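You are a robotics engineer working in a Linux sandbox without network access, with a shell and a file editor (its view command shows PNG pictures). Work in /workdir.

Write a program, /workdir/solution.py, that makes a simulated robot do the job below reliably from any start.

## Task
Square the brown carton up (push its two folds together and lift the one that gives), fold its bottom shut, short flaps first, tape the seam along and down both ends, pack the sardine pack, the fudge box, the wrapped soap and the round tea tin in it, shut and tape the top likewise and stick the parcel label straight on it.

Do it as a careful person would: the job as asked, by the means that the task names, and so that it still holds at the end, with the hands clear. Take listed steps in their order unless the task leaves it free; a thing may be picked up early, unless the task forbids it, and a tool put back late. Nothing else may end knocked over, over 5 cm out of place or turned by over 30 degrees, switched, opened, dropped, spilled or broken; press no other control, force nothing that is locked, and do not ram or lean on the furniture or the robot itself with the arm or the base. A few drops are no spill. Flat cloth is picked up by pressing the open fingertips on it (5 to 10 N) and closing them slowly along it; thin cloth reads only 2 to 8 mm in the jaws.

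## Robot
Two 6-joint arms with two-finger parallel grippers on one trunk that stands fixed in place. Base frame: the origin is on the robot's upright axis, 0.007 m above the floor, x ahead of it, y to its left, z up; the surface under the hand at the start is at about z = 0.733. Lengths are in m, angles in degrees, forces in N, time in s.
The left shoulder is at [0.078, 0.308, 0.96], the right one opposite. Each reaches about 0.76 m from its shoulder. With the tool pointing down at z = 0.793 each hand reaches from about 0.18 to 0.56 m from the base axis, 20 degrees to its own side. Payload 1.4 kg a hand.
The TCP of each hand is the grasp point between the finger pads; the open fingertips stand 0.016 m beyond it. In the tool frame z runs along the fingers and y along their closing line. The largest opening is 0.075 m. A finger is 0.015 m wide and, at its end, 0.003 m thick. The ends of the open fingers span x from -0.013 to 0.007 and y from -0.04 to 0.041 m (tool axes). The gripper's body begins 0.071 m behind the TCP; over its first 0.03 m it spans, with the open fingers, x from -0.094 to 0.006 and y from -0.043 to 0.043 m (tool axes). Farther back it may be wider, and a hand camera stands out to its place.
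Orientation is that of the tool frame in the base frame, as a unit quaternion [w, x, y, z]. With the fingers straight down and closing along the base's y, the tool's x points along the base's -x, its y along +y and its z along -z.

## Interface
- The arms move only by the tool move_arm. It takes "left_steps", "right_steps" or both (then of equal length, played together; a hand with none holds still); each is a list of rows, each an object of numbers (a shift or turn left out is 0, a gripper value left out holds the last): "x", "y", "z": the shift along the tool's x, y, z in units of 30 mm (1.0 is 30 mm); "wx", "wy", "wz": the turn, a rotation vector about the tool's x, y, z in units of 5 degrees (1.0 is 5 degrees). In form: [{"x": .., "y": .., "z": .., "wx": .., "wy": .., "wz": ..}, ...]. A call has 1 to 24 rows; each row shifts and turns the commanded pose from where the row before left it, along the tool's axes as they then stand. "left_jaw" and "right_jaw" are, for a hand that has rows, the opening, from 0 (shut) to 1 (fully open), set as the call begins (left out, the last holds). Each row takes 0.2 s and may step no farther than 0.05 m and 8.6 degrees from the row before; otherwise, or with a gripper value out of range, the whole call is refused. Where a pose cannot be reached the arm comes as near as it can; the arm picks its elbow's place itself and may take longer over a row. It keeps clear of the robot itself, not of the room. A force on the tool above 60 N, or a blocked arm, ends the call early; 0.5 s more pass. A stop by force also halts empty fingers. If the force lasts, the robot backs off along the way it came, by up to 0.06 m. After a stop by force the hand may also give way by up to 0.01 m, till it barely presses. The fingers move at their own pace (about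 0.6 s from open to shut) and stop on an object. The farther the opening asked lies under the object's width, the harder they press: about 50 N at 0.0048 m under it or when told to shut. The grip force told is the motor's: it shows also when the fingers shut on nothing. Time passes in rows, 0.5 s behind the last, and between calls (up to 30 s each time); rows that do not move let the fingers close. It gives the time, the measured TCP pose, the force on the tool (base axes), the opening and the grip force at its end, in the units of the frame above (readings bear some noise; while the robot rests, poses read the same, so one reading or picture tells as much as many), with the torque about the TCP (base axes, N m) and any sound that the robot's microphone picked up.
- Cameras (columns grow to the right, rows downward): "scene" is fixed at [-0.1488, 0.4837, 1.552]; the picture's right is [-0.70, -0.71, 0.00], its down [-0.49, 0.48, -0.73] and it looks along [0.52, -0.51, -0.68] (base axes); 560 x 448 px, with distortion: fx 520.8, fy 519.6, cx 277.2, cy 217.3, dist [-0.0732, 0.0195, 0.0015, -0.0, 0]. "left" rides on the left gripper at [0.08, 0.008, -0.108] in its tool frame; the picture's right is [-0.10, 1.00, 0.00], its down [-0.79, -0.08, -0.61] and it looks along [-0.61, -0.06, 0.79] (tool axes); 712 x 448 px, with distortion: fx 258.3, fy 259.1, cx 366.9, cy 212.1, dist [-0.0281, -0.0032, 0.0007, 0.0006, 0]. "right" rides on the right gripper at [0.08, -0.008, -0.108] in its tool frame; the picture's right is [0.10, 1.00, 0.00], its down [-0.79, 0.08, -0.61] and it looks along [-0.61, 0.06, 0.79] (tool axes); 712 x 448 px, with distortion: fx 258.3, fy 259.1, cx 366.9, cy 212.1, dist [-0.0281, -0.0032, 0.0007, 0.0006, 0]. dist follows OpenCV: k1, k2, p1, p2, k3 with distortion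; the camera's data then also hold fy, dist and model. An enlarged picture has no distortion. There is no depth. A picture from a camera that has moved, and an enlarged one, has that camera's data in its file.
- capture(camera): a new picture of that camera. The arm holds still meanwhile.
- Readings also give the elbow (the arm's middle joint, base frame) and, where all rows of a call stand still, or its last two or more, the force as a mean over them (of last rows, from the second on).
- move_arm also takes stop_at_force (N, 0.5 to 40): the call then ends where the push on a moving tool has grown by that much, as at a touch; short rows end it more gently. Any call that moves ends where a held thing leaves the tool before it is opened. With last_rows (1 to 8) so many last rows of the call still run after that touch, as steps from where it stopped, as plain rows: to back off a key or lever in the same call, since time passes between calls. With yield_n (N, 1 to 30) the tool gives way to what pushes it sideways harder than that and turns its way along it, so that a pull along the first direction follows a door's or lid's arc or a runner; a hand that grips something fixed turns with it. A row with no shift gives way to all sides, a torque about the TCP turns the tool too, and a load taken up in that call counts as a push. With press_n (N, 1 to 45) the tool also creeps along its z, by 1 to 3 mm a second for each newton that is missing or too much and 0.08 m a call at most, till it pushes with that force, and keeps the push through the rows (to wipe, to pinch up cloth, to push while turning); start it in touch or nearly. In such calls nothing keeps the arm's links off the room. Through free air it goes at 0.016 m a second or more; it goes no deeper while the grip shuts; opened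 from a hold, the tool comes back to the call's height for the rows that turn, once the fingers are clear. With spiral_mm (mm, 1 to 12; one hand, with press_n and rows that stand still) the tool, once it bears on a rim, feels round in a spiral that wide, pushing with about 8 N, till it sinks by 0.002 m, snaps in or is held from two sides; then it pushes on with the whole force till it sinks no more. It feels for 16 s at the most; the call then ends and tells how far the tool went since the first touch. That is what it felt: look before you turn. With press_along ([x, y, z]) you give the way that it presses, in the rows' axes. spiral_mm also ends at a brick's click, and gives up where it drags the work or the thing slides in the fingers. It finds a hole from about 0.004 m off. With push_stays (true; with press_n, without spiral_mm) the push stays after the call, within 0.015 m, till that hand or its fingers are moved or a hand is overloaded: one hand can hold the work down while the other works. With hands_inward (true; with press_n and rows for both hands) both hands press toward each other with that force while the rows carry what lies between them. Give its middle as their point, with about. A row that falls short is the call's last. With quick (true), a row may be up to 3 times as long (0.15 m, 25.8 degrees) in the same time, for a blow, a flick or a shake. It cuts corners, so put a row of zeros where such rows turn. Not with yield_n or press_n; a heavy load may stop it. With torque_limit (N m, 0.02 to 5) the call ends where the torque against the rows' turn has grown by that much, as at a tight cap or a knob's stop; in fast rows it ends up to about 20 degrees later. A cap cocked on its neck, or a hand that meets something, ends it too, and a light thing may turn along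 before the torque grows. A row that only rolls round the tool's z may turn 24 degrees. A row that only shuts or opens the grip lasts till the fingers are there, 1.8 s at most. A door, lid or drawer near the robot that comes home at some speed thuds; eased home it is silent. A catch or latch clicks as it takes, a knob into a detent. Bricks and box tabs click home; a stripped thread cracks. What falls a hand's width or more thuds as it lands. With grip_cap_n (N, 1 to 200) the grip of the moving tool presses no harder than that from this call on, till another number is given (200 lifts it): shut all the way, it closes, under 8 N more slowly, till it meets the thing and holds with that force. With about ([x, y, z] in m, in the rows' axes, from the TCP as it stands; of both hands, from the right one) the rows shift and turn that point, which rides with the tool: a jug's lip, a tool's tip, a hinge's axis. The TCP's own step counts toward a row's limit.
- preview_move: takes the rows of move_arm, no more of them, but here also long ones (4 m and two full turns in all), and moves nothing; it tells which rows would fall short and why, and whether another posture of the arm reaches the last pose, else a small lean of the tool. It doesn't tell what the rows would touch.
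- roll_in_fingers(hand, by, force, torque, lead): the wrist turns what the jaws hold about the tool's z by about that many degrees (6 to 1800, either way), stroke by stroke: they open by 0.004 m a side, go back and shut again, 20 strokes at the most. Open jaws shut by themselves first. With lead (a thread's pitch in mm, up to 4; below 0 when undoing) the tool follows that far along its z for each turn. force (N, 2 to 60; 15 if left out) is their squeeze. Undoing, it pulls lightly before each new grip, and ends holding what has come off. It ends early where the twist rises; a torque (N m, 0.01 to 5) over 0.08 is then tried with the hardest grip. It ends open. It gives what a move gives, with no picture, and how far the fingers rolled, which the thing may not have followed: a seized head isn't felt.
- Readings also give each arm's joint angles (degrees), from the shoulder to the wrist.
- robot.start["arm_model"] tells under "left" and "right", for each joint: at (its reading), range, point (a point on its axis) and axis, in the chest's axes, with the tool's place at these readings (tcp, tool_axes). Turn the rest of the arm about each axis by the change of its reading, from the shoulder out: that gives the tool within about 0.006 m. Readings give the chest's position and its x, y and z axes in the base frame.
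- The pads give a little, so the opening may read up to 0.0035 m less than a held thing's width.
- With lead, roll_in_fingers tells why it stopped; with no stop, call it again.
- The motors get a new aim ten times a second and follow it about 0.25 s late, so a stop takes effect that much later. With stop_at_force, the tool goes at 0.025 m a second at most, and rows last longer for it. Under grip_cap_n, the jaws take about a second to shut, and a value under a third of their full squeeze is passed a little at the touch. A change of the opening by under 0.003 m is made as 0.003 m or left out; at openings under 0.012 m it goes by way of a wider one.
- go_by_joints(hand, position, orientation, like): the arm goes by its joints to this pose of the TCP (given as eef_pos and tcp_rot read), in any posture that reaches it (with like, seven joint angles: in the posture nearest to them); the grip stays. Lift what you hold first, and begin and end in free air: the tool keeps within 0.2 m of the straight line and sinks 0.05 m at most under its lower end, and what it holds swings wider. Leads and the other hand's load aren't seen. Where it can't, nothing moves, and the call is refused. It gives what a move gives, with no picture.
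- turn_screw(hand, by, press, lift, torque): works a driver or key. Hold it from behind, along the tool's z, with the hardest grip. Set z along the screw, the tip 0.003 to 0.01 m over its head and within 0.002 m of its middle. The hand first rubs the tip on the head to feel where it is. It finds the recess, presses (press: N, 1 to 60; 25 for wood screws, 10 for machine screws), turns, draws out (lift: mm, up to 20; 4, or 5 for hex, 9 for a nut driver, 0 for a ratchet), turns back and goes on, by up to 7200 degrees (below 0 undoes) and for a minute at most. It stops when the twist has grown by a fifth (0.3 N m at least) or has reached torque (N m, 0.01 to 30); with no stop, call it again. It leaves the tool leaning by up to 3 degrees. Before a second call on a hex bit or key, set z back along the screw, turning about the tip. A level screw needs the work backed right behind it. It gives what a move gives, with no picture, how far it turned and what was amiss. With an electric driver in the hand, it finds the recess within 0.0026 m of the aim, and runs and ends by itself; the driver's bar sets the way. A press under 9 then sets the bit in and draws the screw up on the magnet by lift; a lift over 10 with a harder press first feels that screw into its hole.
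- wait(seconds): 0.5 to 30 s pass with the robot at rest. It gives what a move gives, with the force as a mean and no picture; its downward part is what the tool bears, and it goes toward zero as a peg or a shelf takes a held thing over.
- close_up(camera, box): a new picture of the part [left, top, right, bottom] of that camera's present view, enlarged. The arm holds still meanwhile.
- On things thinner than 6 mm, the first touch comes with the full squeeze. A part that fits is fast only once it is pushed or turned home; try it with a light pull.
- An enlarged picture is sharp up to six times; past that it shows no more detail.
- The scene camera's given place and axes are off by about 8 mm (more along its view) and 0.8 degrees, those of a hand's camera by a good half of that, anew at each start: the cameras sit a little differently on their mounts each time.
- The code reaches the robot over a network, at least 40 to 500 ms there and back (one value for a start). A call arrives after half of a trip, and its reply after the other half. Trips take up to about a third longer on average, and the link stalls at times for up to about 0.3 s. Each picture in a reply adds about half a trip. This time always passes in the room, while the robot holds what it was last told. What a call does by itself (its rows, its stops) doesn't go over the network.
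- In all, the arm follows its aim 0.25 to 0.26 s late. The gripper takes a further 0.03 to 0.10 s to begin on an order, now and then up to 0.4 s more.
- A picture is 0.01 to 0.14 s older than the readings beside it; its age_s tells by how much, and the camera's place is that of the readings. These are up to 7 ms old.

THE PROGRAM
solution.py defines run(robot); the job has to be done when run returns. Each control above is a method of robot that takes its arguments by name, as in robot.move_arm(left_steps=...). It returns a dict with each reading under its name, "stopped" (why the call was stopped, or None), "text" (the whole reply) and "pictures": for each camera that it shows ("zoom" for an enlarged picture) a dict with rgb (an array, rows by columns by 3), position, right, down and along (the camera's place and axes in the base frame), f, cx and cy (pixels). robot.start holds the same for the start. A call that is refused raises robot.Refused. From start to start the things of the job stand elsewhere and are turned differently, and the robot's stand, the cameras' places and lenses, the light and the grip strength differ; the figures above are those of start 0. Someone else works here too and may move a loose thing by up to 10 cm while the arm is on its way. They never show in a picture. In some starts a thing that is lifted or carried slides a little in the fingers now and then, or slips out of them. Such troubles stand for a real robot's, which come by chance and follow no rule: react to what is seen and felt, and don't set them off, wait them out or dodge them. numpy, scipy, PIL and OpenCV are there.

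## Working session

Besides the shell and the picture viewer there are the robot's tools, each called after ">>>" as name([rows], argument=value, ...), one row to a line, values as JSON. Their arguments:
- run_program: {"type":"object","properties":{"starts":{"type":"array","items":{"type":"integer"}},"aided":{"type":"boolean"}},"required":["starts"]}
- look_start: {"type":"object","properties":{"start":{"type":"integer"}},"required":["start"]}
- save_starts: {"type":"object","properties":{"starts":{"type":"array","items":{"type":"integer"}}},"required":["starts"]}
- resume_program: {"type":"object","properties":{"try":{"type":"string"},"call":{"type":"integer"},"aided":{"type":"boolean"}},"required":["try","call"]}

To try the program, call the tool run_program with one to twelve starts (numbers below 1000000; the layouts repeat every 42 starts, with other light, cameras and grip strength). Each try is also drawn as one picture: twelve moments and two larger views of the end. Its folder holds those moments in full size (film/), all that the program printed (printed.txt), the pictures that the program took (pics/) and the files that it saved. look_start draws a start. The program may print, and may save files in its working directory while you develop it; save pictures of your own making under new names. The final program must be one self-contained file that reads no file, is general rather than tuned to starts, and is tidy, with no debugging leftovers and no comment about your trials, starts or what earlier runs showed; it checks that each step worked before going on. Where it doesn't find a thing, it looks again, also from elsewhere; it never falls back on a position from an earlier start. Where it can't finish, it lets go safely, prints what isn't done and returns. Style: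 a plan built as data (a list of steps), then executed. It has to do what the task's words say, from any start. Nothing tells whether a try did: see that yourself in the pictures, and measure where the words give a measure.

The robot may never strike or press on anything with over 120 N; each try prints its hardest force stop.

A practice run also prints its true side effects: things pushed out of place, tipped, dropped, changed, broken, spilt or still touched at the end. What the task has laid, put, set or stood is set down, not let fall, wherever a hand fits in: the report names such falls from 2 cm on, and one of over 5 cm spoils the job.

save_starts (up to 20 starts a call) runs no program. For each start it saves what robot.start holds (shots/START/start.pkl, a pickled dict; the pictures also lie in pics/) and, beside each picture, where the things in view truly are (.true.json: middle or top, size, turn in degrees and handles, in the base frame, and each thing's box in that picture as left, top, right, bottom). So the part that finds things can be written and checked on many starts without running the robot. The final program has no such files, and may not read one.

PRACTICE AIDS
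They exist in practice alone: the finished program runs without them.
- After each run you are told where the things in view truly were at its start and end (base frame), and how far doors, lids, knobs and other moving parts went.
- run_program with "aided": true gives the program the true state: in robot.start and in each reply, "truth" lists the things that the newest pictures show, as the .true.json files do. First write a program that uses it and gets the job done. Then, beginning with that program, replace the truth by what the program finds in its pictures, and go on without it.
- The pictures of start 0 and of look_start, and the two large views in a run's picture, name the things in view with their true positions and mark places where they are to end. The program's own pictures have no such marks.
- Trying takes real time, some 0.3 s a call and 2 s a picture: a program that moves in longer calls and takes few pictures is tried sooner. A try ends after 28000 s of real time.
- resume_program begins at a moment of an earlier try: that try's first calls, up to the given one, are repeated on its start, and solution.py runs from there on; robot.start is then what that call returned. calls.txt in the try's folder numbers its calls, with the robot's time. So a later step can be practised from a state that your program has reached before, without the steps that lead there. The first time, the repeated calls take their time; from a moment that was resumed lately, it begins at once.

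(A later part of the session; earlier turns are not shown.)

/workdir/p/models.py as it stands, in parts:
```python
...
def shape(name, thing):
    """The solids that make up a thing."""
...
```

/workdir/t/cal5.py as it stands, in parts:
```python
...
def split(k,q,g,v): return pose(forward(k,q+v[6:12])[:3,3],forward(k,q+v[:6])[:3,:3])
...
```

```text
truly, at the start (base frame, m): brown carton middle [0.443, -0.228, 0.747], turned -99.0 degrees; sardine pack middle [0.446, 0.181, 0.758], turned -164.0 degrees; brown carton inside top [0.399, -0.221, 0.834], turned -99.0 degrees; fudge box middle [0.472, -0.003, 0.763], turned 69.0 degrees; wrapped soap middle [0.675, 0.063, 0.76], turned 168.0 degrees; round tea tin middle [0.374, -0.043, 0.766], turned 144.0 degrees; parcel label middle [0.648, -0.067, 0.821], turned -74.0 degrees; brown carton left bottom flap middle [0.359, -0.179, 0.754], turned to 0.0 degrees (shut 90.0, open 0.0); brown carton front bottom flap middle [0.35, -0.214, 0.747], turned to 0.0 degrees (shut 90.0, open 0.0); brown carton left wall middle [0.448, -0.193, 0.754], turned to 2.0 degrees (shut 90.0, open 0.0); brown carton back bottom flap middle [0.324, -0.382, 0.757], turned to 0.0 degrees (shut 90.0, open 0.0); brown carton right bottom flap middle [0.323, -0.417, 0.75], turned to -0.0 degrees (shut 90.0, open 0.0); brown carton back wall middle [0.417, -0.396, 0.757], turned to 178.0 degrees (shut 90.0, open 0.0); brown carton left top flap middle [0.537, -0.207, 0.754], turned to 0.0 degrees (shut 90.0, open 0.0); brown carton front top flap middle [0.536, -0.242, 0.747], turned to 0.0 degrees (shut 90.0, open 0.0); brown carton right wall middle [0.412, -0.431, 0.75], turned to 2.0 degrees (shut 90.0, open 0.0)
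truly, at the end (base frame, m): brown carton middle [0.469, -0.261, 0.798], turned -49.0 degrees; parcel label middle [0.405, -0.315, 0.851], turned -139.0 degrees; brown carton back top flap middle [0.371, -0.348, 0.849], turned to 90.1 degrees (shut 90.0, open 0.0); brown carton back wall middle [0.338, -0.376, 0.798], turned to 90.2 degrees (shut 90.0, open 0.0); brown carton right top flap middle [0.455, -0.378, 0.845], turned to 89.9 degrees (shut 90.0, open 0.0); brown carton left top flap middle [0.352, -0.26, 0.845], turned to 89.9 degrees (shut 90.0, open 0.0); brown carton back bottom flap middle [0.371, -0.348, 0.747], turned to 90.0 degrees (shut 90.0, open 0.0); brown carton front top flap middle [0.436, -0.29, 0.849], turned to 90.2 degrees (shut 90.0, open 0.0); brown carton right wall middle [0.484, -0.411, 0.798], turned to 89.8 degrees (shut 90.0, open 0.0); blue tape gun middle [0.382, -0.609, 0.775], turned 10.0 degrees; brown carton left wall middle [0.323, -0.228, 0.798], turned to 89.8 degrees (shut 90.0, open 0.0); label feeder middle [0.673, -0.06, 0.783], turned -74.0 degrees
truly, parts that move: brown carton left bottom flap turns from 90 (shut) to 0 (open) degrees: 0 at the start, -1.5 to 138.1 on the way, 89.7 at the end; brown carton front bottom flap turns from 90 (shut) to 0 (open) degrees: 0 at the start, -5.3 to 90.3 on the way, 90 at the end; brown carton left wall turns from 90 (shut) to 0 (open) degrees: 2 at the start, 2 to 135 on the way, 89.8 at the end; brown carton back bottom flap turns from 90 (shut) to 0 (open) degrees: 0 at the start, -16.2 to 90.3 on the way, 90 at the end; brown carton right bottom flap turns from 90 (shut) to 0 (open) degrees: -0 at the start, -0.3 to 131.5 on the way, 89.7 at the end; brown carton back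 wall turns from 90 (shut) to 0 (open) degrees: 178 at the start, 45 to 178 on the way, 90.2 at the end; brown carton left top flap turns from 90 (shut) to 0 (open) degrees: 0 at the start, 0 to 122.2 on the way, 89.9 at the end; brown carton front top flap turns from 90 (shut) to 0 (open) degrees: 0 at the start, -5.3 to 90.3 on the way, 90.2 at the end
The parcel is packed, taped and labelled.

start 207: the program ran to its end; ended at 2059 s after 1500 calls; force stops 0; side effects: none; picture: runs/132_start207/film.png
truly, at the start (base frame, m): brown carton middle [0.443, -0.209, 0.736], turned -122.0 degrees; sardine pack middle [0.351, 0.228, 0.749], turned 156.0 degrees; brown carton inside top [0.406, -0.186, 0.823], turned -122.0 degrees; fudge box middle [0.287, 0.062, 0.754], turned -73.0 degrees; wrapped soap middle [0.469, 0.249, 0.748], turned -29.0 degrees; round tea tin middle [0.436, 0.004, 0.754], turned -44.0 degrees; parcel label middle [0.536, 0.084, 0.809], turned -74.0 degrees; brown carton front bottom flap middle [0.364, -0.16, 0.736], turned to 0.0 degrees (shut 90.0, open 0.0); brown carton left bottom flap middle [0.386, -0.132, 0.743], turned to 0.0 degrees (shut 90.0, open 0.0); brown carton back bottom flap middle [0.274, -0.304, 0.746], turned to 0.0 degrees (shut 90.0, open 0.0); brown carton left wall middle [0.462, -0.18, 0.743], turned to 2.0 degrees (shut 90.0, open 0.0); brown carton back wall middle [0.353, -0.353, 0.746], turned to 178.0 degrees (shut 90.0, open 0.0); brown carton right bottom flap middle [0.258, -0.335, 0.739], turned to -0.0 degrees (shut 90.0, open 0.0); brown carton right wall middle [0.335, -0.383, 0.739], turned to 2.0 degrees (shut 90.0, open 0.0); brown carton front top flap middle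 [0.523, -0.259, 0.736], turned to 0.0 degrees (shut 90.0, open 0.0); brown carton left top flap middle [0.538, -0.227, 0.743], turned to 0.0 degrees (shut 90.0, open 0.0)
truly, at the end (base frame, m): brown carton middle [0.487, -0.149, 0.787], turned -50.0 degrees; parcel label middle [0.424, -0.204, 0.839], turned -140.0 degrees; brown carton back top flap middle [0.389, -0.235, 0.837], turned to 90.2 degrees (shut 90.0, open 0.0); brown carton back wall middle [0.356, -0.263, 0.787], turned to 91.1 degrees (shut 90.0, open 0.0); brown carton right top flap middle [0.472, -0.267, 0.833], turned to 89.9 degrees (shut 90.0, open 0.0); brown carton left top flap middle [0.372, -0.145, 0.833], turned to 89.9 degrees (shut 90.0, open 0.0); brown carton right wall middle [0.5, -0.3, 0.787], turned to 88.9 degrees (shut 90.0, open 0.0); brown carton left wall middle [0.343, -0.113, 0.787], turned to 88.9 degrees (shut 90.0, open 0.0); brown carton back bottom flap middle [0.389, -0.235, 0.736], turned to 90.0 degrees (shut 90.0, open 0.0); label feeder middle [0.561, 0.091, 0.772], turned -74.0 degrees; brown carton front top flap middle [0.454, -0.177, 0.837], turned to 90.2 degrees (shut 90.0, open 0.0); blue tape gun middle [0.421, -0.543, 0.763], turned -4.0 degrees
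truly, parts that move: brown carton front bottom flap turns from 90 (shut) to 0 (open) degrees: 0 at the start, -1.3 to 90.3 on the way, 90 at the end; brown carton left bottom flap turns from 90 (shut) to 0 (open) degrees: 0 at the start, 0 to 144.7 on the way, 89.7 at the end; brown carton back bottom flap turns from 90 (shut) to 0 (open) degrees: 0 at the start, -15.3 to 90.3 on the way, 90 at the end; brown carton left wall turns from 90 (shut) to 0 (open) degrees: 2 at the start, 2 to 135 on the way, 88.9 at the end; brown carton back wall turns from 90 (shut) to 0 (open) degrees: 178 at the start, 45 to 178 on the way, 91.1 at the end; brown carton right bottom flap turns from 90 (shut) to 0 (open) degrees: -0 at the start, -1.5 to 135.7 on the way, 89.7 at the end; brown carton right wall turns from 90 (shut) to 0 (open) degrees: 2 at the start, 2 to 135 on the way, 88.9 at the end; brown carton front top flap turns from 90 (shut) to 0 (open) degrees: 0 at the start, -3.9 to 90.3 on the way, 90.2 at the end
Could not pack the sardine pack: stopped in row 6 (left hand): the held thing left the tool; the commanded pose is now the measured one.
The parcel is packed, taped and labelled.

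start 208: the program ran to its end; ended at 1893 s after 1325 calls; force stops 0; side effects: none; picture: runs/132_start208/film.png
truly, at the start (base frame, m): brown carton middle [0.348, -0.302, 0.75], turned -97.0 degrees; sardine pack middle [0.417, 0.079, 0.762], turned -92.0 degrees; brown carton inside top [0.304, -0.297, 0.836], turned -97.0 degrees; fudge box middle [0.255, -0.038, 0.765], turned -100.0 degrees; wrapped soap middle [0.35, -0.082, 0.761], turned 94.0 degrees; round tea tin middle [0.206, -0.139, 0.766], turned 162.0 degrees; parcel label middle [0.516, -0.018, 0.823], turned -102.0 degrees; brown carton back bottom flap middle [0.234, -0.459, 0.759], turned to 0.0 degrees (shut 90.0, open 0.0); brown carton back wall middle [0.327, -0.471, 0.759], turned to 178.0 degrees (shut 90.0, open 0.0); brown carton right bottom flap middle [0.233, -0.495, 0.753], turned to -0.0 degrees (shut 90.0, open 0.0); brown carton right wall middle [0.323, -0.506, 0.753], turned to 2.0 degrees (shut 90.0, open 0.0); brown carton front bottom flap middle [0.255, -0.291, 0.75], turned to 0.0 degrees (shut 90.0, open 0.0); brown carton back top flap middle [0.42, -0.483, 0.759], turned to 0.0 degrees (shut 90.0, open 0.0); brown carton left bottom flap middle [0.263, -0.257, 0.757], turned to 0.0 degrees (shut 90.0, open 0.0); brown carton left wall middle [0.352, -0.268, 0.757], turned to 2.0 degrees (shut 90.0, open 0.0); brown carton front top flap middle [0.441, -0.314, 0.75], turned to 0.0 degrees (shut 90.0, open 0.0)
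truly, at the end (base frame, m): brown carton middle [0.457, -0.143, 0.8], turned -48.0 degrees; parcel label middle [0.389, -0.204, 0.853], turned -138.0 degrees; brown carton back top flap middle [0.359, -0.23, 0.851], turned to 90.2 degrees (shut 90.0, open 0.0); brown carton back wall middle [0.327, -0.259, 0.8], turned to 90.1 degrees (shut 90.0, open 0.0); brown carton right top flap middle [0.444, -0.26, 0.847], turned to 89.9 degrees (shut 90.0, open 0.0); brown carton left top flap middle [0.339, -0.143, 0.847], turned to 89.9 degrees (shut 90.0, open 0.0); brown carton front top flap middle [0.424, -0.172, 0.851], turned to 90.2 degrees (shut 90.0, open 0.0); label feeder middle [0.541, -0.024, 0.785], turned -102.0 degrees; brown carton right wall middle [0.473, -0.292, 0.8], turned to 89.9 degrees (shut 90.0, open 0.0); brown carton left wall middle [0.31, -0.111, 0.8], turned to 89.9 degrees (shut 90.0, open 0.0); brown carton back bottom flap middle [0.359, -0.23, 0.75], turned to 90.0 degrees (shut 90.0, open 0.0); blue tape gun middle [0.327, -0.673, 0.777], turned 11.0 degrees
truly, parts that move: brown carton back bottom flap turns from 90 (shut) to 0 (open) degrees: 0 at the start, -18 to 90.3 on the way, 90 at the end; brown carton back wall turns from 90 (shut) to 0 (open) degrees: 178 at the start, 45.7 to 178 on the way, 90.1 at the end; brown carton right bottom flap turns from 90 (shut) to 0 (open) degrees: -0 at the start, -1.3 to 134.2 on the way, 89.7 at the end; brown carton right wall turns from 90 (shut) to 0 (open) degrees: 2 at the start, 2 to 134.3 on the way, 89.9 at the end; brown carton front bottom flap turns from 90 (shut) to 0 (open) degrees: 0 at the start, -2.4 to 90.3 on the way, 90 at the end; brown carton back top flap turns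 from 90 (shut) to 0 (open) degrees: 0 at the start, -5.2 to 90.3 on the way, 90.2 at the end; brown carton left bottom flap turns from 90 (shut) to 0 (open) degrees: 0 at the start, -2.3 to 133 on the way, 89.7 at the end; brown carton left wall turns from 90 (shut) to 0 (open) degrees: 2 at the start, 2 to 134.3 on the way, 89.9 at the end
The parcel is packed, taped and labelled.

start 209: the program ran to its end; ended at 2150 s after 1609 calls; force stops 0; side effects: none; picture: runs/132_start209/film.png
truly, at the start (base frame, m): brown carton middle [0.343, -0.235, 0.752], turned 6.0 degrees; sardine pack middle [0.486, 0.185, 0.764], turned -164.0 degrees; brown carton inside top [0.348, -0.279, 0.838], turned 6.0 degrees; fudge box middle [0.262, 0.003, 0.769], turned 27.0 degrees; wrapped soap middle [0.324, 0.119, 0.764], turned -173.0 degrees; round tea tin middle [0.264, 0.221, 0.769], turned -22.0 degrees; parcel label middle [0.5, 0.008, 0.825], turned -61.0 degrees; brown carton left bottom flap middle [0.317, -0.328, 0.758], turned to 0.0 degrees (shut 90.0, open 0.0); brown carton left wall middle [0.308, -0.238, 0.758], turned to 2.0 degrees (shut 90.0, open 0.0); brown carton front bottom flap middle [0.353, -0.328, 0.752], turned to 0.0 degrees (shut 90.0, open 0.0); brown carton left top flap middle [0.299, -0.149, 0.758], turned to 0.0 degrees (shut 90.0, open 0.0); brown carton front top flap middle [0.333, -0.141, 0.752], turned to 0.0 degrees (shut 90.0, open 0.0); brown carton back bottom flap middle [0.522, -0.311, 0.761], turned to 0.0 degrees (shut 90.0, open 0.0); brown carton back wall middle [0.512, -0.217, 0.761], turned to 178.0 degrees (shut 90.0, open 0.0); brown carton back top flap middle [0.502, -0.124, 0.761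], turned to 0.0 degrees (shut 90.0, open 0.0); brown carton right top flap middle [0.538, -0.124, 0.755], turned to -0.0 degrees (shut 90.0, open 0.0)
truly, at the end (base frame, m): brown carton middle [0.514, -0.229, 0.802], turned -52.0 degrees; parcel label middle [0.451, -0.281, 0.855], turned -142.0 degrees; brown carton back top flap middle [0.412, -0.311, 0.853], turned to 90.2 degrees (shut 90.0, open 0.0); brown carton back wall middle [0.378, -0.337, 0.802], turned to 90.2 degrees (shut 90.0, open 0.0); label feeder middle [0.523, 0.021, 0.787], turned -61.0 degrees; brown carton right top flap middle [0.495, -0.345, 0.849], turned to 89.9 degrees (shut 90.0, open 0.0); brown carton left top flap middle [0.397, -0.222, 0.849], turned to 89.9 degrees (shut 90.0, open 0.0); brown carton left wall middle [0.37, -0.188, 0.802], turned to 89.8 degrees (shut 90.0, open 0.0); brown carton back bottom flap middle [0.412, -0.311, 0.752], turned to 90.0 degrees (shut 90.0, open 0.0); brown carton front top flap middle [0.48, -0.256, 0.853], turned to 90.2 degrees (shut 90.0, open 0.0); brown carton right wall middle [0.522, -0.379, 0.802], turned to 89.8 degrees (shut 90.0, open 0.0); blue tape gun middle [0.434, -0.659, 0.779], turned 22.0 degrees; address book middle [0.725, 0.189, 0.759], turned -76.0 degrees
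truly, parts that move: brown carton left bottom flap turns from 90 (shut) to 0 (open) degrees: 0 at the start, -0.3 to 133.5 on the way, 89.7 at the end; brown carton left wall turns from 90 (shut) to 0 (open) degrees: 2 at the start, 2 to 135 on the way, 89.8 at the end; brown carton front bottom flap turns from 90 (shut) to 0 (open) degrees: 0 at the start, -2.2 to 90.3 on the way, 90 at the end; brown carton left top flap turns from 90 (shut) to 0 (open) degrees: 0 at the start, 0 to 130.7 on the way, 89.9 at the end; brown carton front top flap turns from 90 (shut) to 0 (open) degrees: 0 at the start, -1.7 to 90.3 on the way, 90.2 at the end; brown carton back bottom flap turns from 90 (shut) to 0 (open) degrees: 0 at the start, -17.8 to 90.3 on the way, 90 at the end; brown carton back wall turns from 90 (shut) to 0 (open) degrees: 178 at the start, 45 to 178 on the way, 90.2 at the end; brown carton back top flap turns from 90 (shut) to 0 (open) degrees: 0 at the start, 0 to 90.3 on the way, 90.2 at the end
Could not lay the flat carton handy: stopped in row 5 (right hand): the held thing left the tool; the commanded pose is now the measured one.
Could not fold the short top flaps: the short flaps sprang back too far.
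The parcel is packed, taped and labelled.

start 210: the program ran to its end; ended at 1953 s after 1440 calls; force stops 0; side effects: none; picture: runs/132_start210/film.png
truly, at the start (base frame, m): brown carton middle [0.383, -0.198, 0.735], turned -92.0 degrees; sardine pack middle [0.251, 0.129, 0.747], turned -98.0 degrees; brown carton inside top [0.338, -0.196, 0.822], turned -92.0 degrees; fudge box middle [0.261, -0.013, 0.752], turned 67.0 degrees; wrapped soap middle [0.414, 0.101, 0.747], turned -79.0 degrees; round tea tin middle [0.392, 0.005, 0.752], turned -177.0 degrees; parcel label middle [0.513, 0.055, 0.809], turned -103.0 degrees; brown carton front bottom flap middle [0.289, -0.195, 0.735], turned to 0.0 degrees (shut 90.0, open 0.0); brown carton left bottom flap middle [0.294, -0.16, 0.742], turned to 0.0 degrees (shut 90.0, open 0.0); brown carton left wall middle [0.384, -0.163, 0.742], turned to 2.0 degrees (shut 90.0, open 0.0); brown carton back bottom flap middle [0.284, -0.365, 0.745], turned to 0.0 degrees (shut 90.0, open 0.0); brown carton back wall middle [0.378, -0.368, 0.745], turned to 178.0 degrees (shut 90.0, open 0.0); brown carton left top flap middle [0.474, -0.165, 0.742], turned to 0.0 degrees (shut 90.0, open 0.0); brown carton front top flap middle [0.477, -0.201, 0.735], turned to 0.0 degrees (shut 90.0, open 0.0); brown carton right bottom flap middle [0.287, -0.4, 0.738], turned to -0.0 degrees (shut 90.0, open 0.0); brown carton right wall middle [0.376, -0.403, 0.738], turned to 2.0 degrees (shut 90.0, open 0.0)
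truly, at the end (base frame, m): brown carton middle [0.451, -0.157, 0.786], turned -52.0 degrees; parcel label middle [0.381, -0.211, 0.838], turned -141.0 degrees; brown carton back top flap middle [0.349, -0.239, 0.836], turned to 90.2 degrees (shut 90.0, open 0.0); brown carton back wall middle [0.315, -0.265, 0.786], turned to 90.6 degrees (shut 90.0, open 0.0); brown carton right top flap middle [0.431, -0.273, 0.833], turned to 89.9 degrees (shut 90.0, open 0.0); label feeder middle [0.538, 0.049, 0.771], turned -103.0 degrees; brown carton left top flap middle [0.335, -0.149, 0.833], turned to 89.9 degrees (shut 90.0, open 0.0); brown carton front top flap middle [0.417, -0.184, 0.836], turned to 90.2 degrees (shut 90.0, open 0.0); brown carton right wall middle [0.458, -0.307, 0.786], turned to 89.4 degrees (shut 90.0, open 0.0); brown carton left wall middle [0.308, -0.115, 0.786], turned to 89.4 degrees (shut 90.0, open 0.0); brown carton back bottom flap middle [0.349, -0.239, 0.735], turned to 90.0 degrees (shut 90.0, open 0.0); carton leaflet middle [0.656, -0.247, 0.866], turned -85.0 degrees; blue tape gun middle [0.462, -0.656, 0.762], turned 18.0 degrees
truly, parts that move: brown carton front bottom flap turns from 90 (shut) to 0 (open) degrees: 0 at the start, -4.3 to 90.3 on the way, 90 at the end; brown carton left bottom flap turns from 90 (shut) to 0 (open) degrees: 0 at the start, -0.3 to 136.4 on the way, 89.7 at the end; brown carton left wall turns from 90 (shut) to 0 (open) degrees: 2 at the start, 2 to 135 on the way, 89.4 at the end; brown carton back bottom flap turns from 90 (shut) to 0 (open) degrees: 0 at the start, -19.2 to 90.3 on the way, 90 at the end; brown carton back wall turns from 90 (shut) to 0 (open) degrees: 178 at the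 start, 45 to 178 on the way, 90.6 at the end; brown carton left top flap turns from 90 (shut) to 0 (open) degrees: 0 at the start, 0 to 117.2 on the way, 89.9 at the end; brown carton front top flap turns from 90 (shut) to 0 (open) degrees: 0 at the start, -5.1 to 90.3 on the way, 90.2 at the end; brown carton right bottom flap turns from 90 (shut) to 0 (open) degrees: -0 at the start, -0 to 135.1 on the way, 89.7 at the end
Could not pack the sardine pack: stopped in row 9 (right hand): the held thing left the tool; the commanded pose is now the measured one.
Could not set the carton handy for taping: the carton is not where it was put.
The parcel is packed, taped and labelled.

start 211: the program ran to its end; ended at 2013 s after 1281 calls; force stops 0; side effects: none; picture: runs/132_start211/film.png
truly, at the start (base frame, m): brown carton middle [0.404, -0.28, 0.744], turned -116.0 degrees; sardine pack middle [0.44, 0.077, 0.756], turned -23.0 degrees; brown carton inside top [0.364, -0.26, 0.83], turned -116.0 degrees; fudge box middle [0.346, 0.187, 0.761], turned 84.0 degrees; wrapped soap middle [0.427, -0.027, 0.756], turned -56.0 degrees; round tea tin middle [0.299, -0.038, 0.761], turned 50.0 degrees; parcel label middle [0.562, 0.005, 0.817], turned -112.0 degrees; brown carton front bottom flap middle [0.32, -0.238, 0.744], turned to 0.0 degrees (shut 90.0, open 0.0); brown carton left bottom flap middle [0.339, -0.208, 0.751], turned to 0.0 degrees (shut 90.0, open 0.0); brown carton back bottom flap middle [0.245, -0.391, 0.754], turned to 0.0 degrees (shut 90.0, open 0.0); brown carton left wall middle [0.42, -0.248, 0.751], turned to 2.0 degrees (shut 90.0, open 0.0); brown carton back wall middle [0.329, -0.432, 0.754], turned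 to 178.0 degrees (shut 90.0, open 0.0); brown carton left top flap middle [0.5, -0.288, 0.751], turned to 0.0 degrees (shut 90.0, open 0.0); brown carton front top flap middle [0.488, -0.321, 0.744], turned to 0.0 degrees (shut 90.0, open 0.0); brown carton back top flap middle [0.413, -0.474, 0.754], turned to 0.0 degrees (shut 90.0, open 0.0)
truly, at the end (base frame, m): brown carton middle [0.477, -0.144, 0.794], turned -50.0 degrees; parcel label middle [0.414, -0.208, 0.847], turned -140.0 degrees; brown carton back top flap middle [0.378, -0.228, 0.845], turned to 90.2 degrees (shut 90.0, open 0.0); brown carton back wall middle [0.345, -0.256, 0.794], turned to 90.1 degrees (shut 90.0, open 0.0); brown carton right top flap middle [0.462, -0.26, 0.841], turned to 90.0 degrees (shut 90.0, open 0.0); brown carton left top flap middle [0.36, -0.14, 0.841], turned to 90.0 degrees (shut 90.0, open 0.0); brown carton left wall middle [0.332, -0.107, 0.794], turned to 89.9 degrees (shut 90.0, open 0.0); brown carton right wall middle [0.49, -0.293, 0.794], turned to 89.9 degrees (shut 90.0, open 0.0); brown carton front top flap middle [0.444, -0.172, 0.845], turned to 90.2 degrees (shut 90.0, open 0.0); blue tape gun middle [0.282, -0.654, 0.771], turned 12.0 degrees; brown carton front bottom flap middle [0.444, -0.172, 0.744], turned to 90.0 degrees (shut 90.0, open 0.0); label feeder middle [0.586, -0.005, 0.779], turned -112.0 degrees
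truly, parts that move: brown carton front bottom flap turns from 90 (shut) to 0 (open) degrees: 0 at the start, -5.1 to 90.3 on the way, 90 at the end; brown carton left bottom flap turns from 90 (shut) to 0 (open) degrees: 0 at the start, -2.2 to 133.6 on the way, 89.7 at the end; brown carton back bottom flap turns from 90 (shut) to 0 (open) degrees: 0 at the start, -8.8 to 90.3 on the way, 90 at the end; brown carton left wall turns from 90 (shut) to 0 (open) degrees: 2 at the start, 2 to 134.8 on the way, 89.9 at the end; brown carton back wall turns from 90 (shut) to 0 (open) degrees: 178 at the start, 45.2 to 178 on the way, 90.1 at the end; brown carton left top flap turns from 90 (shut) to 0 (open) degrees: 0 at the start, -0.6 to 116 on the way, 90 at the end; brown carton front top flap turns from 90 (shut) to 0 (open) degrees: 0 at the start, -0.5 to 90.3 on the way, 90.2 at the end; brown carton back top flap turns from 90 (shut) to 0 (open) degrees: 0 at the start, -0.2 to 90.3 on the way, 90.2 at the end
The parcel is packed, taped and labelled.
```

```bash
cd /workdir; ls runs/132_start200 runs/132_start200/film; ls runs/132_start200/pics | wc -l; ls runs/132_start200/pics | tail -8; python3 -c "
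from PIL import Image
im=Image.open('runs/132_start200/film.png'); print(im.size)
"; find . -type f | wc -l
```

```text
runs/132_start200:
calls.txt
film
film.png
pics
printed.txt
solution.py

runs/132_start200/film:
00_0s.png
01_108s.png
02_216s.png
03_475s.png
04_664s.png
05_935s.png
06_1140s.png
07_1316s.png
08_1406s.png
09_1620s.png
10_1810s.png
11_2011s.png
1064
988_left.json
988_left.png
989_zoom.json
989_zoom.png
996_right.json
996_right.png
997_zoom.json
997_zoom.png
(1280, 1000)
26714
```

View /workdir/runs/132_start203/film.png

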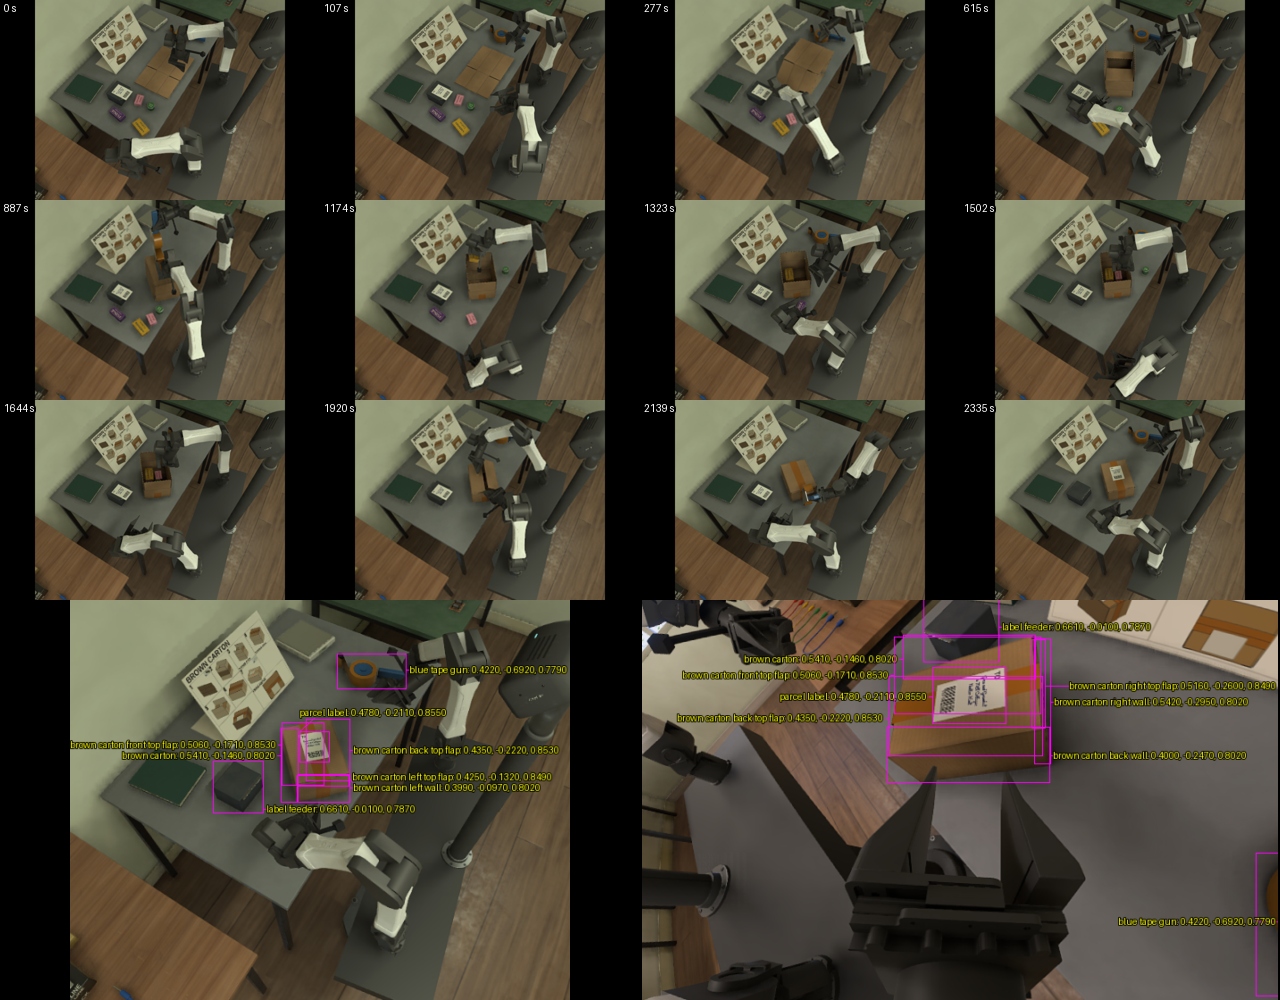

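```bash
cd /workdir; cat runs/132_start203/printed.txt; head -3 runs/132_start203/calls.txt | cut -c1-300; awk '{print}' runs/132_start203/calls.txt | sed -n '780,900p' | cut -c1-200; cat p/packer.py
```

```text
Could not pack the fudge box: the right hand was held up.
Could not pack the tea tin: the right hand lacks reach or room.
The parcel is packed, taped and labelled.
1 5.4 s move_arm
2 8.8 s move_arm
3 9.0 s capture
780 1283.1 s move_arm
781 1287.6 s move_arm
782 1293.7 s move_arm
783 1297.4 s move_arm
784 1298.8 s move_arm
785 1299.0 s capture
786 1299.4 s capture
787 1299.8 s close_up
788 1308.2 s capture
789 1308.6 s capture
790 1309.0 s capture
791 1310.2 s capture
792 1310.5 s capture
793 1310.9 s close_up
794 1315.7 s move_arm
795 1315.9 s capture
796 1316.7 s capture
797 1317.0 s capture
798 1317.4 s capture
799 1322.0 s move_arm
800 1322.3 s capture
801 1322.6 s capture
802 1327.7 s move_arm
803 1332.1 s move_arm
804 1333.0 s move_arm
805 1333.3 s capture
806 1333.6 s close_up
807 1335.1 s move_arm
808 1336.1 s move_arm
809 1337.8 s move_arm
810 1338.7 s move_arm
811 1342.6 s move_arm
812 1344.8 s move_arm
813 1345.0 s capture
814 1345.4 s capture
815 1345.7 s close_up
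816 1351.6 s move_arm
817 1352.5 s move_arm
818 1353.4 s move_arm
819 1354.3 s move_arm
820 1355.9 s move_arm
821 1357.4 s move_arm
822 1358.7 s move_arm
823 1360.2 s move_arm
824 1362.0 s move_arm
825 1362.2 s capture
826 1362.6 s close_up
827 1365.9 s move_arm
828 1371.4 s move_arm
829 1377.1 s move_arm
830 1378.0 s move_arm
831 1378.2 s capture
832 1378.6 s close_up
833 1380.5 s move_arm
834 1381.4 s move_arm
835 1382.4 s move_arm
836 1382.6 s capture
837 1383.0 s close_up
838 1384.5 s move_arm
839 1386.2 s move_arm
840 1390.2 s move_arm
841 1392.1 s move_arm
842 1392.3 s capture
843 1392.7 s capture
844 1393.0 s close_up
845 1395.5 s move_arm
846 1400.5 s move_arm
847 1401.4 s move_arm
848 1402.4 s move_arm
849 1402.6 s capture
850 1402.9 s capture
851 1403.3 s close_up
852 1403.7 s capture
853 1404.1 s capture
854 1404.5 s close_up
855 1408.2 s move_arm
856 1409.1 s move_arm
857 1410.2 s move_arm
858 1411.5 s move_arm
859 1412.9 s move_arm
860 1414.2 s move_arm
861 1415.5 s move_arm
862 1416.8 s move_arm
863 1418.2 s move_arm
864 1419.7 s move_arm
865 1421.0 s move_arm
866 1422.5 s move_arm
867 1426.1 s move_arm
868 1428.1 s move_arm
869 1428.3 s capture
870 1429.0 s capture
871 1429.4 s capture
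872 1429.8 s capture
873 1431.3 s capture
874 1431.7 s capture
875 1432.1 s close_up
876 1434.3 s capture
877 1434.7 s capture
878 1435.0 s capture
879 1439.1 s move_arm
880 1444.9 s move_arm
881 1446.9 s move_arm
882 1447.8 s move_arm
883 1448.7 s move_arm
884 1449.0 s capture
885 1449.3 s close_up
886 1450.9 s move_arm
887 1451.8 s move_arm
888 1453.7 s move_arm
889 1454.7 s move_arm
890 1458.6 s move_arm
891 1460.7 s move_arm
892 1461.0 s capture
893 1461.3 s capture
894 1461.7 s close_up
895 1467.5 s move_arm
896 1469.2 s move_arm
897 1470.3 s move_arm
898 1471.2 s move_arm
899 1471.4 s capture
900 1471.8 s capture
from taper import *

# ---------------------------------------------------------------- packing

# How high the floor inside the carton lies. Where the goods go, in their order: how far towards an end, and how far away from the robot.
FLOOR, BERTHS = 0.0075, ((0.057, 0.044), (0.057, 0.046), (0.052, -0.016), (0.022, -0.016))

# The tint that the card gives to the light in there.
LIGHT_INSIDE = np.float32([0.08, 0.13])


class Packer(Taper):
    """Lays the goods side by side in the carton."""

    def watch_packed(self, free=SIDES):
        """Look at the carton. What is packed has gone with it."""
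        carton = self.watch(free=free)
        self.things.update({name: thing._replace(pose=carton.pose @ thing.pose) for name, thing in self.packed.items()})
        return carton

    def look_inside(self, name):
        """Look down into the carton: note where the packed goods lie by now, and the named one if it shows there."""
        floor = ground(self.carton.pose, self.table + FLOOR)
        poses = viewpoints("right", floor[:3, 3], (0.36, 0.4), (80, 88))
        self.go("right", self.choose("right", [Stage(poses, OPEN, self.solids(), other=self.joints("left"))], stay=0.3).poses[0], OPEN)
        views, area = self.look(["right"]), np.repeat(floor[:2, 3], 2) + [-0.12, 0.12, -0.12, 0.12]
        views[0].tones[..., :2] -= LIGHT_INSIDE
        for good in {*self.packed, name}:
            ways = [way._replace(form=self.things[good].form) for way in stances(good, self.table + FLOOR)]
            seen = search(good, views, ways, area, shape("carton", self.carton), lift=0.003, form=[0.02])
            peek("seen", self, good, views, seen)  #D
            if seen.score > SEEN and (np.abs(apply(inv(floor), seen.thing.pose[:3, 3])[:2]) < [LENGTH / 2, WIDTH / 2]).all():
                self.note_packed(good, seen.thing)

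    def note_packed(self, name, thing):
        self.things[name], self.packed[name] = thing, thing._replace(pose=inv(self.carton.pose) @ thing.pose)

    def packing(self, name, half):
        """The errand of laying a good with these half sizes at the next berth, or else where there is room, or else on another good."""
        along, across = BERTHS[len(self.packed)]
        floor = ground(self.carton.pose, self.table + FLOOR) @ turn(Z, 180 * (self.carton.pose[0, 1] < 0))
        others = moved(inv(floor), [shape(other, self.things[other])[0] for other in self.packed])
        spots = grid(np.linspace(-0.063, 0.063, 19), (-0.023, -0.017, -0.011, 0.01, 0.028, 0.039, 0.045), [0])
        spots = np.vstack([spots] + [other.pose[:3, 3] * [1, 1, 2] for other in others])
        costs = np.minimum(((np.abs(spots[:, 0]) - along) / 0.016) ** 2 + ((spots[:, 1] - across) / 0.007) ** 2, 2.5) + 2 * (spots[:, 2] > 0)
        rim = corners([Solid(pose(0.01 * Z), half * [1, 1, 0], None, GOODS[name][2])])
        reach = spots[:, None] + np.vstack([rim, rim * [0.5, 1, 1] * (half[0] > 0.03), rim * [1, 0, 1], grid([0], (-1, 0, 1), [1]) * [0, half[1] + 0.004, 0.01]])
        for other in others:
            costs += (spots[:, 2] == 0) * 4 * np.maximum(0, 1 - distance(reach, other).min(1) / 0.007) ** 2
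        lean = 8 + 270 * spots[:, 1]
        goals = floor @ pose(spots + np.outer(half[2] + half[1] * np.radians(lean), Z), rot(X, lean))[costs < costs.min() + 2]
        fence = [Solid(plate.pose @ pose(0.03 * Y), plate.half + 0.03 * Y) for hinge, plate in carton_plates(self.carton).items() if "bottom" not in hinge]
        fence += [other._replace(half=other.half - 0.011) for other in moved(floor, others)]
        return Errand(name, *grips_on(half), np.r_[goals, goals @ turn(Z, 180)], np.tile(costs[costs < costs.min() + 2] - costs.min(), 2), HEIGHT + FLAP + 0.025, fence)

    def bring_near(self, name):
        """Set a good where the right hand can take it. If other goods fill that part of the table, one of them is moved first."""
        thing = self.things[name]
        offers = [(costs[0] + 6 * (other != name), spots[0], other) for other in GOODS if other not in self.packed
                  for spots, costs in [self.free_spots(name, thing, (), 5, other)]]
        spot, other = cheapest(offers)[1:]
        log("   offers", [(o[2], o[0]) for o in offers])  #D
        if other != name:
            self.shift_aside(other, [Solid(spot, level_frames(name, thing)[1])])
        self.shift_aside(name, handy=5)

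    def pack(self, attempt, name):
        """Lay a good in the carton. One that is out of the right hand's reach is first brought nearer."""
        self.watch_packed()
        self.spread(WALLS, "top", 10 if attempt else 16)
        if attempt:
            self.look_inside(name)
        if name in self.packed:
            return self.forget_packed()
        self.review()
        if attempt:
            self.things[name] = self.hunt(name)
        errand = self.packing(name, level_frames(name, self.things[name])[1])
        cost = self.pick_plan("right", errand)[0]
        log("   pack", name, cost)  #D
        if cost > FAIR:
            self.bring_near(name)
        self.take(errand, ["right"])
        half = level_frames(name, self.load["right"].thing._replace(pose=self.load["right"].grip @ self.load["right"].thing.pose))[1]
        for _ in range(3):
            carton, choice = self.carton, self.put_plan("right", self.packing(name, half))
            self.make_way(choice)
            self.come_to([choice], [None])
            self.check_held("right")
            if gap(self.watch_packed(free=()).pose, carton.pose)[0] < 0.01:
                break
        self.put("right", self.packing(name, half))
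        self.note_packed(name, self.things[name])
        self.look_inside(name)
        self.forget_packed()

    def forget_packed(self):
        self.things = {name: thing for name, thing in self.things.items() if name not in self.packed}
```

```bash
cd /workdir; cat p/mover.py
```

```text
from handler import *

# ---------------------------------------------------------------- picking and placing the goods

SQUEEZE = {"sardine pack": 9.2, "fudge box": 8.4, "wrapped soap": 11, "tea tin": 13, "tape gun": 200}

# Where the jaws take the gun's handle, in the gun's frame.
GUN_HOLD = pose([-0.186, 0.031, 0])

# A thing to be moved: the grips that will do and the level frames where it may end, each with their costs;
# the height to come down from; and the solids that hem the hand in there, which has to be put up with.
Errand = namedtuple("Errand", "name grips prefer goals costs rise fence", defaults=(None, None, 0.06, []))


def level_frames(name, thing):
    """Frames where a thing is held, with z up and y along a way in which the jaws may close on it; and its half sizes in them."""
    if name == "tape gun":
        return (thing.pose @ GUN_HOLD)[None], np.array([0.06, 0.011, 0.029])
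    solid = shape(name, thing)[0]
    up = int(np.abs(solid.pose[2, :3]).argmax())
    across, along = sorted(set(range(3)) - {up}, key=lambda k: solid.half[k])
    yaws = np.arange(0, 360, 20) if solid.sides > 4 and up == 2 else heading(solid.pose[:3, along]) + np.array([0, 180])
    return pose(solid.pose[:3, 3], rot(Z, yaws)), solid.half[[along, across, up]]


def grips_on(half):
    """Tool poses in the level frame of a thing with these half sizes, and what each costs."""
    tilt, off = grid(range(-48, 49, 6), (0, -0.25, 0.25) if half[0] > 0.03 else [0]).T
    turns = rot(Y, 180 + tilt)
    height = np.maximum(half[2] - 0.022, 0.005 - half[2] + 0.008 * np.abs(turns[:, 2]).sum(1))
    return tip_at(np.outer(off * half[0], X) + np.outer(height, Z) + 0.008 * turns[:, :, 2], turns), (tilt / 45) ** 2 + np.abs(off)


class Mover(Handler):
    """Moves the goods from place to place."""

    def close_look(self, side, name):
        """Find a thing afresh in a hand's camera and the scene's. Gives whether it lies about where it was."""
        thing = self.things[name]
        views = self.look((side, "scene"), corners(shape(name, thing)).mean(0) + 0.15 * grid((-1, 1), (-1, 1), [0]))
        seen = self.find_near(name, views)
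        peek("seen", self, name, views, seen)  #D
        if seen.score < SEEN:
            self.things[name] = self.hunt(name)
            return False
        slip = offset(views[0].eye, seen.fit.eyes[0])
        near = apply(views[0].eye @ inv(nudge(0.6 * slip)) @ inv(views[0].eye), seen.thing.pose[:3, 3])
        self.things[name] = seen.thing._replace(pose=pose(np.r_[near[:2], seen.thing.pose[2, 3]], seen.thing.pose[:3, :3]))
        return astray(name, thing, seen.thing) < 0.012

    def pick_plan(self, side, errand):
        """The best way for a hand to take a thing so that it can also put it at one of the goals, if there are any.

        The hand may lean to the side, but not for a frail thing, which would be wedged and crushed."""
        name, grips, prefer = errand[:3]
        frames, half = level_frames(name, self.things[name])
        if errand.goals is not None:
            pairs = (errand.goals @ grips[:, None]).reshape(-1, 4, 4)
            placing = self.rate(side, self.put_stages(errand, pairs, 2 * half[1]), np.add.outer(prefer, errand.costs).ravel(), 0, 3)
            prefer = np.minimum(placing.reshape(len(grips), -1).min(1), 99) - bool(errand.fence) * min(placing.min(), DOABLE)
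        lean, twist = grid((0, -9, 9) if SQUEEZE[name] > 10 else [0], (0, -8, 8) if name == "tape gun" else [0]).T
        leans = pose(np.outer(0.0006 * np.abs(lean), Z), rot(Z, twist) @ rot(X, lean))
        poses = ((frames @ leans[:, None]).reshape(-1, 4, 4) @ grips[:, None]).reshape(-1, 4, 4)
        prefer = np.add.outer(prefer, np.repeat(np.abs(lean) / 6 + np.abs(twist) / 10, len(frames))).ravel()
        opening = min(OPEN, 2 * half[1] + 0.024)
        choice = self.choose(side, [Stage(pose(0.045 * Z) @ poses @ pose(-0.025 * Z), opening, self.solids()), Stage(poses, opening, self.solids(name))], prefer)
        return choice.cost, choice, grips[choice.index // (len(leans) * len(frames))], frames[choice.index % len(frames)], opening

    def put_stages(self, errand, poses, width):
        return [Stage(pose(up * Z) @ poses, width + 0.008, errand.fence or self.solids(errand.name)) for up in (errand.rise, errand.rise / 2, 0)]

    def push_free(self, name):
        """Push a good that the jaws cannot get round to where there is more room. Gives whether that could be done."""
        solids, ways = shape(name, self.things[name]), rot(Z, np.arange(0, 360, 20)) @ X

        def plan(n):
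            line = [*solids[0].pose[:2, 3], self.table + 0.013] - np.outer(np.arange(0, 0.09, 0.002), ways[n])
            behind = tip_at(line[(distance(line, solids[0]) > 0.014).argmax()], ANY_TURN)
            stages = [Stage(pose(0.02 * Z) @ behind @ pose(-0.03 * Z), 0, self.solids()), Stage(behind, 0, self.solids()),
                      Stage(pose(0.064 * ways[n]) @ behind, 0, self.solids(name))]
            choice = cheapest(self.choose(side, stages, 1 + ANY_TURN[:, 2, 2]) for side in SIDES)
            return choice.cost, choice

        choice = cheapest_of(self.crowding(pose(0.05 * ways), solids, self.solids(name), 0.055, 0.03), plan, 8)[1]
        log("   push", name, why(choice), mm(choice.poses[2][:3, 3] - choice.poses[1][:3, 3]))  #D
        if choice.cost > 1.5 * FAIR:
            return False
        self.make_way(choice)
        self.come_to([choice])
        self.creep({choice.side: choice.poses[1]}, 0.004, 2, 4, speed=0.04)
        self.move({choice.side: choice.poses[2]}, GENTLY)
        self.move({choice.side: self.drawn_back(choice.side, choice.poses[2], 0.07)}, 0.06)
        self.close_look(choice.side, name)
        return True

    def seize(self, side, name, goal, width, squeeze):
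        """Lower the open jaws round a thing, and close them on it."""
        self.creep({side: pose(0.034 * (Z - goal[2, 1] * goal[:3, 1])) @ goal}, 0.002, 2, speed=0.08)
        self.creep({side: goal}, 0.003, 3, 4, speed=0.035)
        if np.linalg.norm(self.lag(side) / [0.016, 0.016, 0.008 if name in GOODS else 0.012]) > 1:
            log("   lag", mm(self.lag(side)), self.effort(side).round(), mm(self.point(side) - self.table * Z))  #D
            raise Failed(f"the fingers met something on their way to the {name}")
        if abs(self.grip(side, 0, squeeze) - width) > 0.011:
            raise Failed(f"the jaws missed the {name}")
        log("   gripped", name, mm(self.opening(side)), mm(width), self.reply[side + "_gripper_force"])  #D

    def take(self, errand, sides=SIDES):
        """Pick a thing up with the hand that is best for the errand. Gives that hand."""
        name = errand.name
        for left in range(5)[::-1]:
            cost, choice, grip, frame, opening = cheapest(self.pick_plan(side, errand) for side in sides)
            log("   pick", name, why(choice))  #D
            if cost > 1.5 * FAIR and sides == SIDES and left > 2 and self.push_free(name):
                continue
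            side = choice.side
            self.make_way(choice)
            self.come_to([choice], [opening])
            if self.close_look(side, name):
                break
        else:
            raise Failed(f"the {name} does not stay where it was seen")
        frames, half = level_frames(name, self.things[name])
        found = frames[gap(frames, frame)[1].argmin()]
        goal = found @ inv(frame) @ choice.poses[1]
        self.seize(side, name, goal, 2 * half[1], SQUEEZE[name])
        self.hold(side, name, self.things[name]._replace(pose=inv(found @ grip) @ self.things[name].pose), grip)
        self.move({side: self.drawn_back(side, goal, 0.07)}, 0.06)
        log("   lifted", mm(self.opening(side)), self.reply[side + "_gripper_force"])  #D
        self.check_held(side)
        return side

    def put_plan(self, side, errand):
        return self.choose(side, self.put_stages(errand, errand.goals @ self.load[side].grip, self.opening(side)), errand.costs)

    def put(self, side, errand):
        """Set what the hand holds down at the best of the errand's goals."""
        choice, width = self.put_plan(side, errand), self.opening(side)
        log("   put", errand.name, why(choice), mm(errand.goals[choice.index][:3, 3]))  #D
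        self.make_way(choice)
        self.come_to([choice], [None])
        for up in (*np.linspace(errand.rise, 0.016, int(errand.rise / 0.035) + 1)[1:], 0):
            if up:
                self.creep({side: pose(up * Z) @ choice.poses[2]}, 0.003, 2, 4, {side: Z}, speed=0.06)
            else:
                self.move({side: choice.poses[2]}, GENTLY, push={side: -2.5 * Z})
            log("     down", mm(up), mm(self.lag(side)), self.effort(side).round())  #D
            if self.lag(side)[2] < (-0.008 if up else -0.015) - 0.0015 * self.load[side].weight or self.opening(side) < 0.012:
                self.move({side: choice.poses[0]}, 0.08)
                raise Failed(f"the {errand.name} did not get down to its place")
        self.release(side, width + 0.011)
        self.creep({side: choice.poses[1::-1]}, 0.012, 3, 6, speed=0.08, grip_cap_n=200)

    def free_spots(self, name, thing, keep_off=(), handy=1.0, but=None):
        """Level frames for a thing on the table, the best first, and what each costs for lack of room and for being unhandy for the right arm."""
        half = level_frames(name, thing)[1]
        x, y, yaw = grid(np.arange(0.2, 0.6, 0.025), np.arange(-0.6, 0.45, 0.025), range(0, 180, 45)).T
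        spots = pose(np.c_[x, y, np.full(len(x), self.table + half[2])], rot(Z, yaw))
        reach = {side: np.linalg.norm((np.r_[spots, [thing.pose]][:, :3, 3] - SHOULDER[side])[:, :2], axis=1) for side in SIDES}
        own, other = ((np.maximum(0, np.abs(reach[side] - 0.34) - 0.1) / 0.03) ** 2 for side in (SIDES if thing.pose[1, 3] > -0.1 else SIDES[::-1]))
        cost = self.crowding(spots, [Solid(pose(), half)], self.solids(name, but) + list(keep_off), 0.055, 0.002) + 2 * np.hypot(x - thing.pose[0, 3], y - thing.pose[1, 3])
        cost += (handy * np.clip((reach["right"] - 0.42) / 0.04, 0, 1.5) ** 2 + np.minimum(own, other + other[-1] + 5))[:-1] + (np.maximum(0, 0.28 - x) / 0.03) ** 2
        best = np.argsort(cost)[:200]
        spots = np.array([spots[best], spots[best] @ turn(Z, 180)])
        taking = self.rate("right", [Stage(spots @ pose((0.025 - half[2]) * Z, rot(Y, 162)), OPEN, self.solids(name, but, *["carton"] * lying(self.carton)))], stay=0)
        cost = cost[best] + handy * np.minimum(taking.reshape(2, -1).min(0) / FAIR, 1)
        best = np.argsort(cost)[:30]
        return np.concatenate(spots[:, best]), np.tile(cost[best], 2)

    def setting_down(self, name, thing, keep_off=(), handy=1.0):
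        """The errand of setting a good on a free spot."""
        spots, costs = self.free_spots(name, thing, keep_off, handy)
        return Errand(name, *grips_on(level_frames(name, thing)[1]), spots, costs - costs[0])

    def shift_aside(self, name, keep_off=(), handy=1.0):
        errand = self.setting_down(name, self.things[name], keep_off, handy)
        if keep_off and gap(errand.goals[0], self.things[name].pose)[0] < 0.012:
            return
        side = self.take(errand)
        self.put(side, errand)
        self.close_look(side, name)
        self.step_back()

    def make_room(self, zone, *keep_off):
        """Move the goods that reach into a solid out of it."""
        for name in GOODS:
            balls = balls_round(shape(name, self.things[name]), pose())
            if (distance(balls[:, :3], zone) < balls[:, 3]).any():
                self.shift_aside(name, [solid._replace(half=np.subtract(solid.half, 0.02)) for solid in (zone, *keep_off)])
```

```bash
cd /workdir; cat > pv.py <<'E'
"""pv.py RUN START FROM TO [kinds] [cols] [w]: sheet of the program's pictures."""
import sys,glob,re,cv2,numpy as np
R=f'runs/{sys.argv[1]}_start{sys.argv[2]}/pics/'; a,b=int(sys.argv[3]),int(sys.argv[4]); kinds=(sys.argv[5] if len(sys.argv)>5 else 'left,right,zoom,scene').split(','); C=int(sys.argv[6]) if len(sys.argv)>6 else 4; W=int(sys.argv[7]) if len(sys.argv)>7 else 480
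F=sorted((int(re.match(r'\d+',f[len(R):]).group()),f) for f in glob.glob(R+'*.png')); I=[]
for n,f in F:
    if a<=n<=b and f[:-4].split('_')[-1] in kinds:
        im=cv2.imread(f); H=W*448//712; s=min(W/im.shape[1],H/im.shape[0]); im=cv2.resize(im,None,fx=s,fy=s,interpolation=cv2.INTER_AREA); T=np.zeros((H+2,W+2,3),np.uint8); T[:im.shape[0],:im.shape[1]]=np.clip(im*1.25,0,255)
        cv2.putText(T,f[len(R):-4],(4,16),0,.55,(0,255,255),1); I.append(T)
I+=[0*I[0]]*(-len(I)%C); cv2.imwrite('v/a.png',np.vstack([np.hstack(I[k:k+C]) for k in range(0,len(I),C)])); print(len(I))
E
python3 pv.py 132 203 730 876 left,right,zoom 5 380; sed -n '722,780p' runs/132_start203/calls.txt | tr '\n' ';' | sed 's/ s / /g; s/move_arm/m/g; s/capture/c/g; s/close_up/z/g'; cat runs/132_start203/pics/805_*.json | head -40 | tr -d '\n '
```

```text
50
722 1190.8 m;723 1192.3 m;724 1193.7 m;725 1195.2 m;726 1198.7 m;727 1201.7 m;728 1202.0 c;729 1202.5 c;730 1202.9 c;731 1203.2 c;732 1204.1 c;733 1204.5 c;734 1204.9 z;735 1206.7 c;736 1207.0 c;737 1207.4 c;738 1213.8 m;739 1215.5 m;740 1216.5 m;741 1217.4 m;742 1217.6 c;743 1218.0 z;744 1219.5 m;745 1220.4 m;746 1222.1 m;747 1226.1 m;748 1228.0 m;749 1228.2 c;750 1228.6 c;751 1229.0 z;752 1234.8 m;753 1236.5 m;754 1239.7 m;755 1240.7 m;756 1241.6 m;757 1243.1 m;758 1244.0 m;759 1245.5 m;760 1246.9 m;761 1248.4 m;762 1250.1 m;763 1250.4 c;764 1250.7 z;765 1255.7 m;766 1258.0 m;767 1262.6 m;768 1267.0 m;769 1267.9 m;770 1268.1 c;771 1268.5 z;772 1270.0 m;773 1270.9 m;774 1272.7 m;775 1275.4 wait;776 1276.7 m;777 1278.3 m;778 1279.9 m;779 1281.4 m;780 1283.1 m;cat: 'runs/132_start203/pics/805_*.json': No such file or directory
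```

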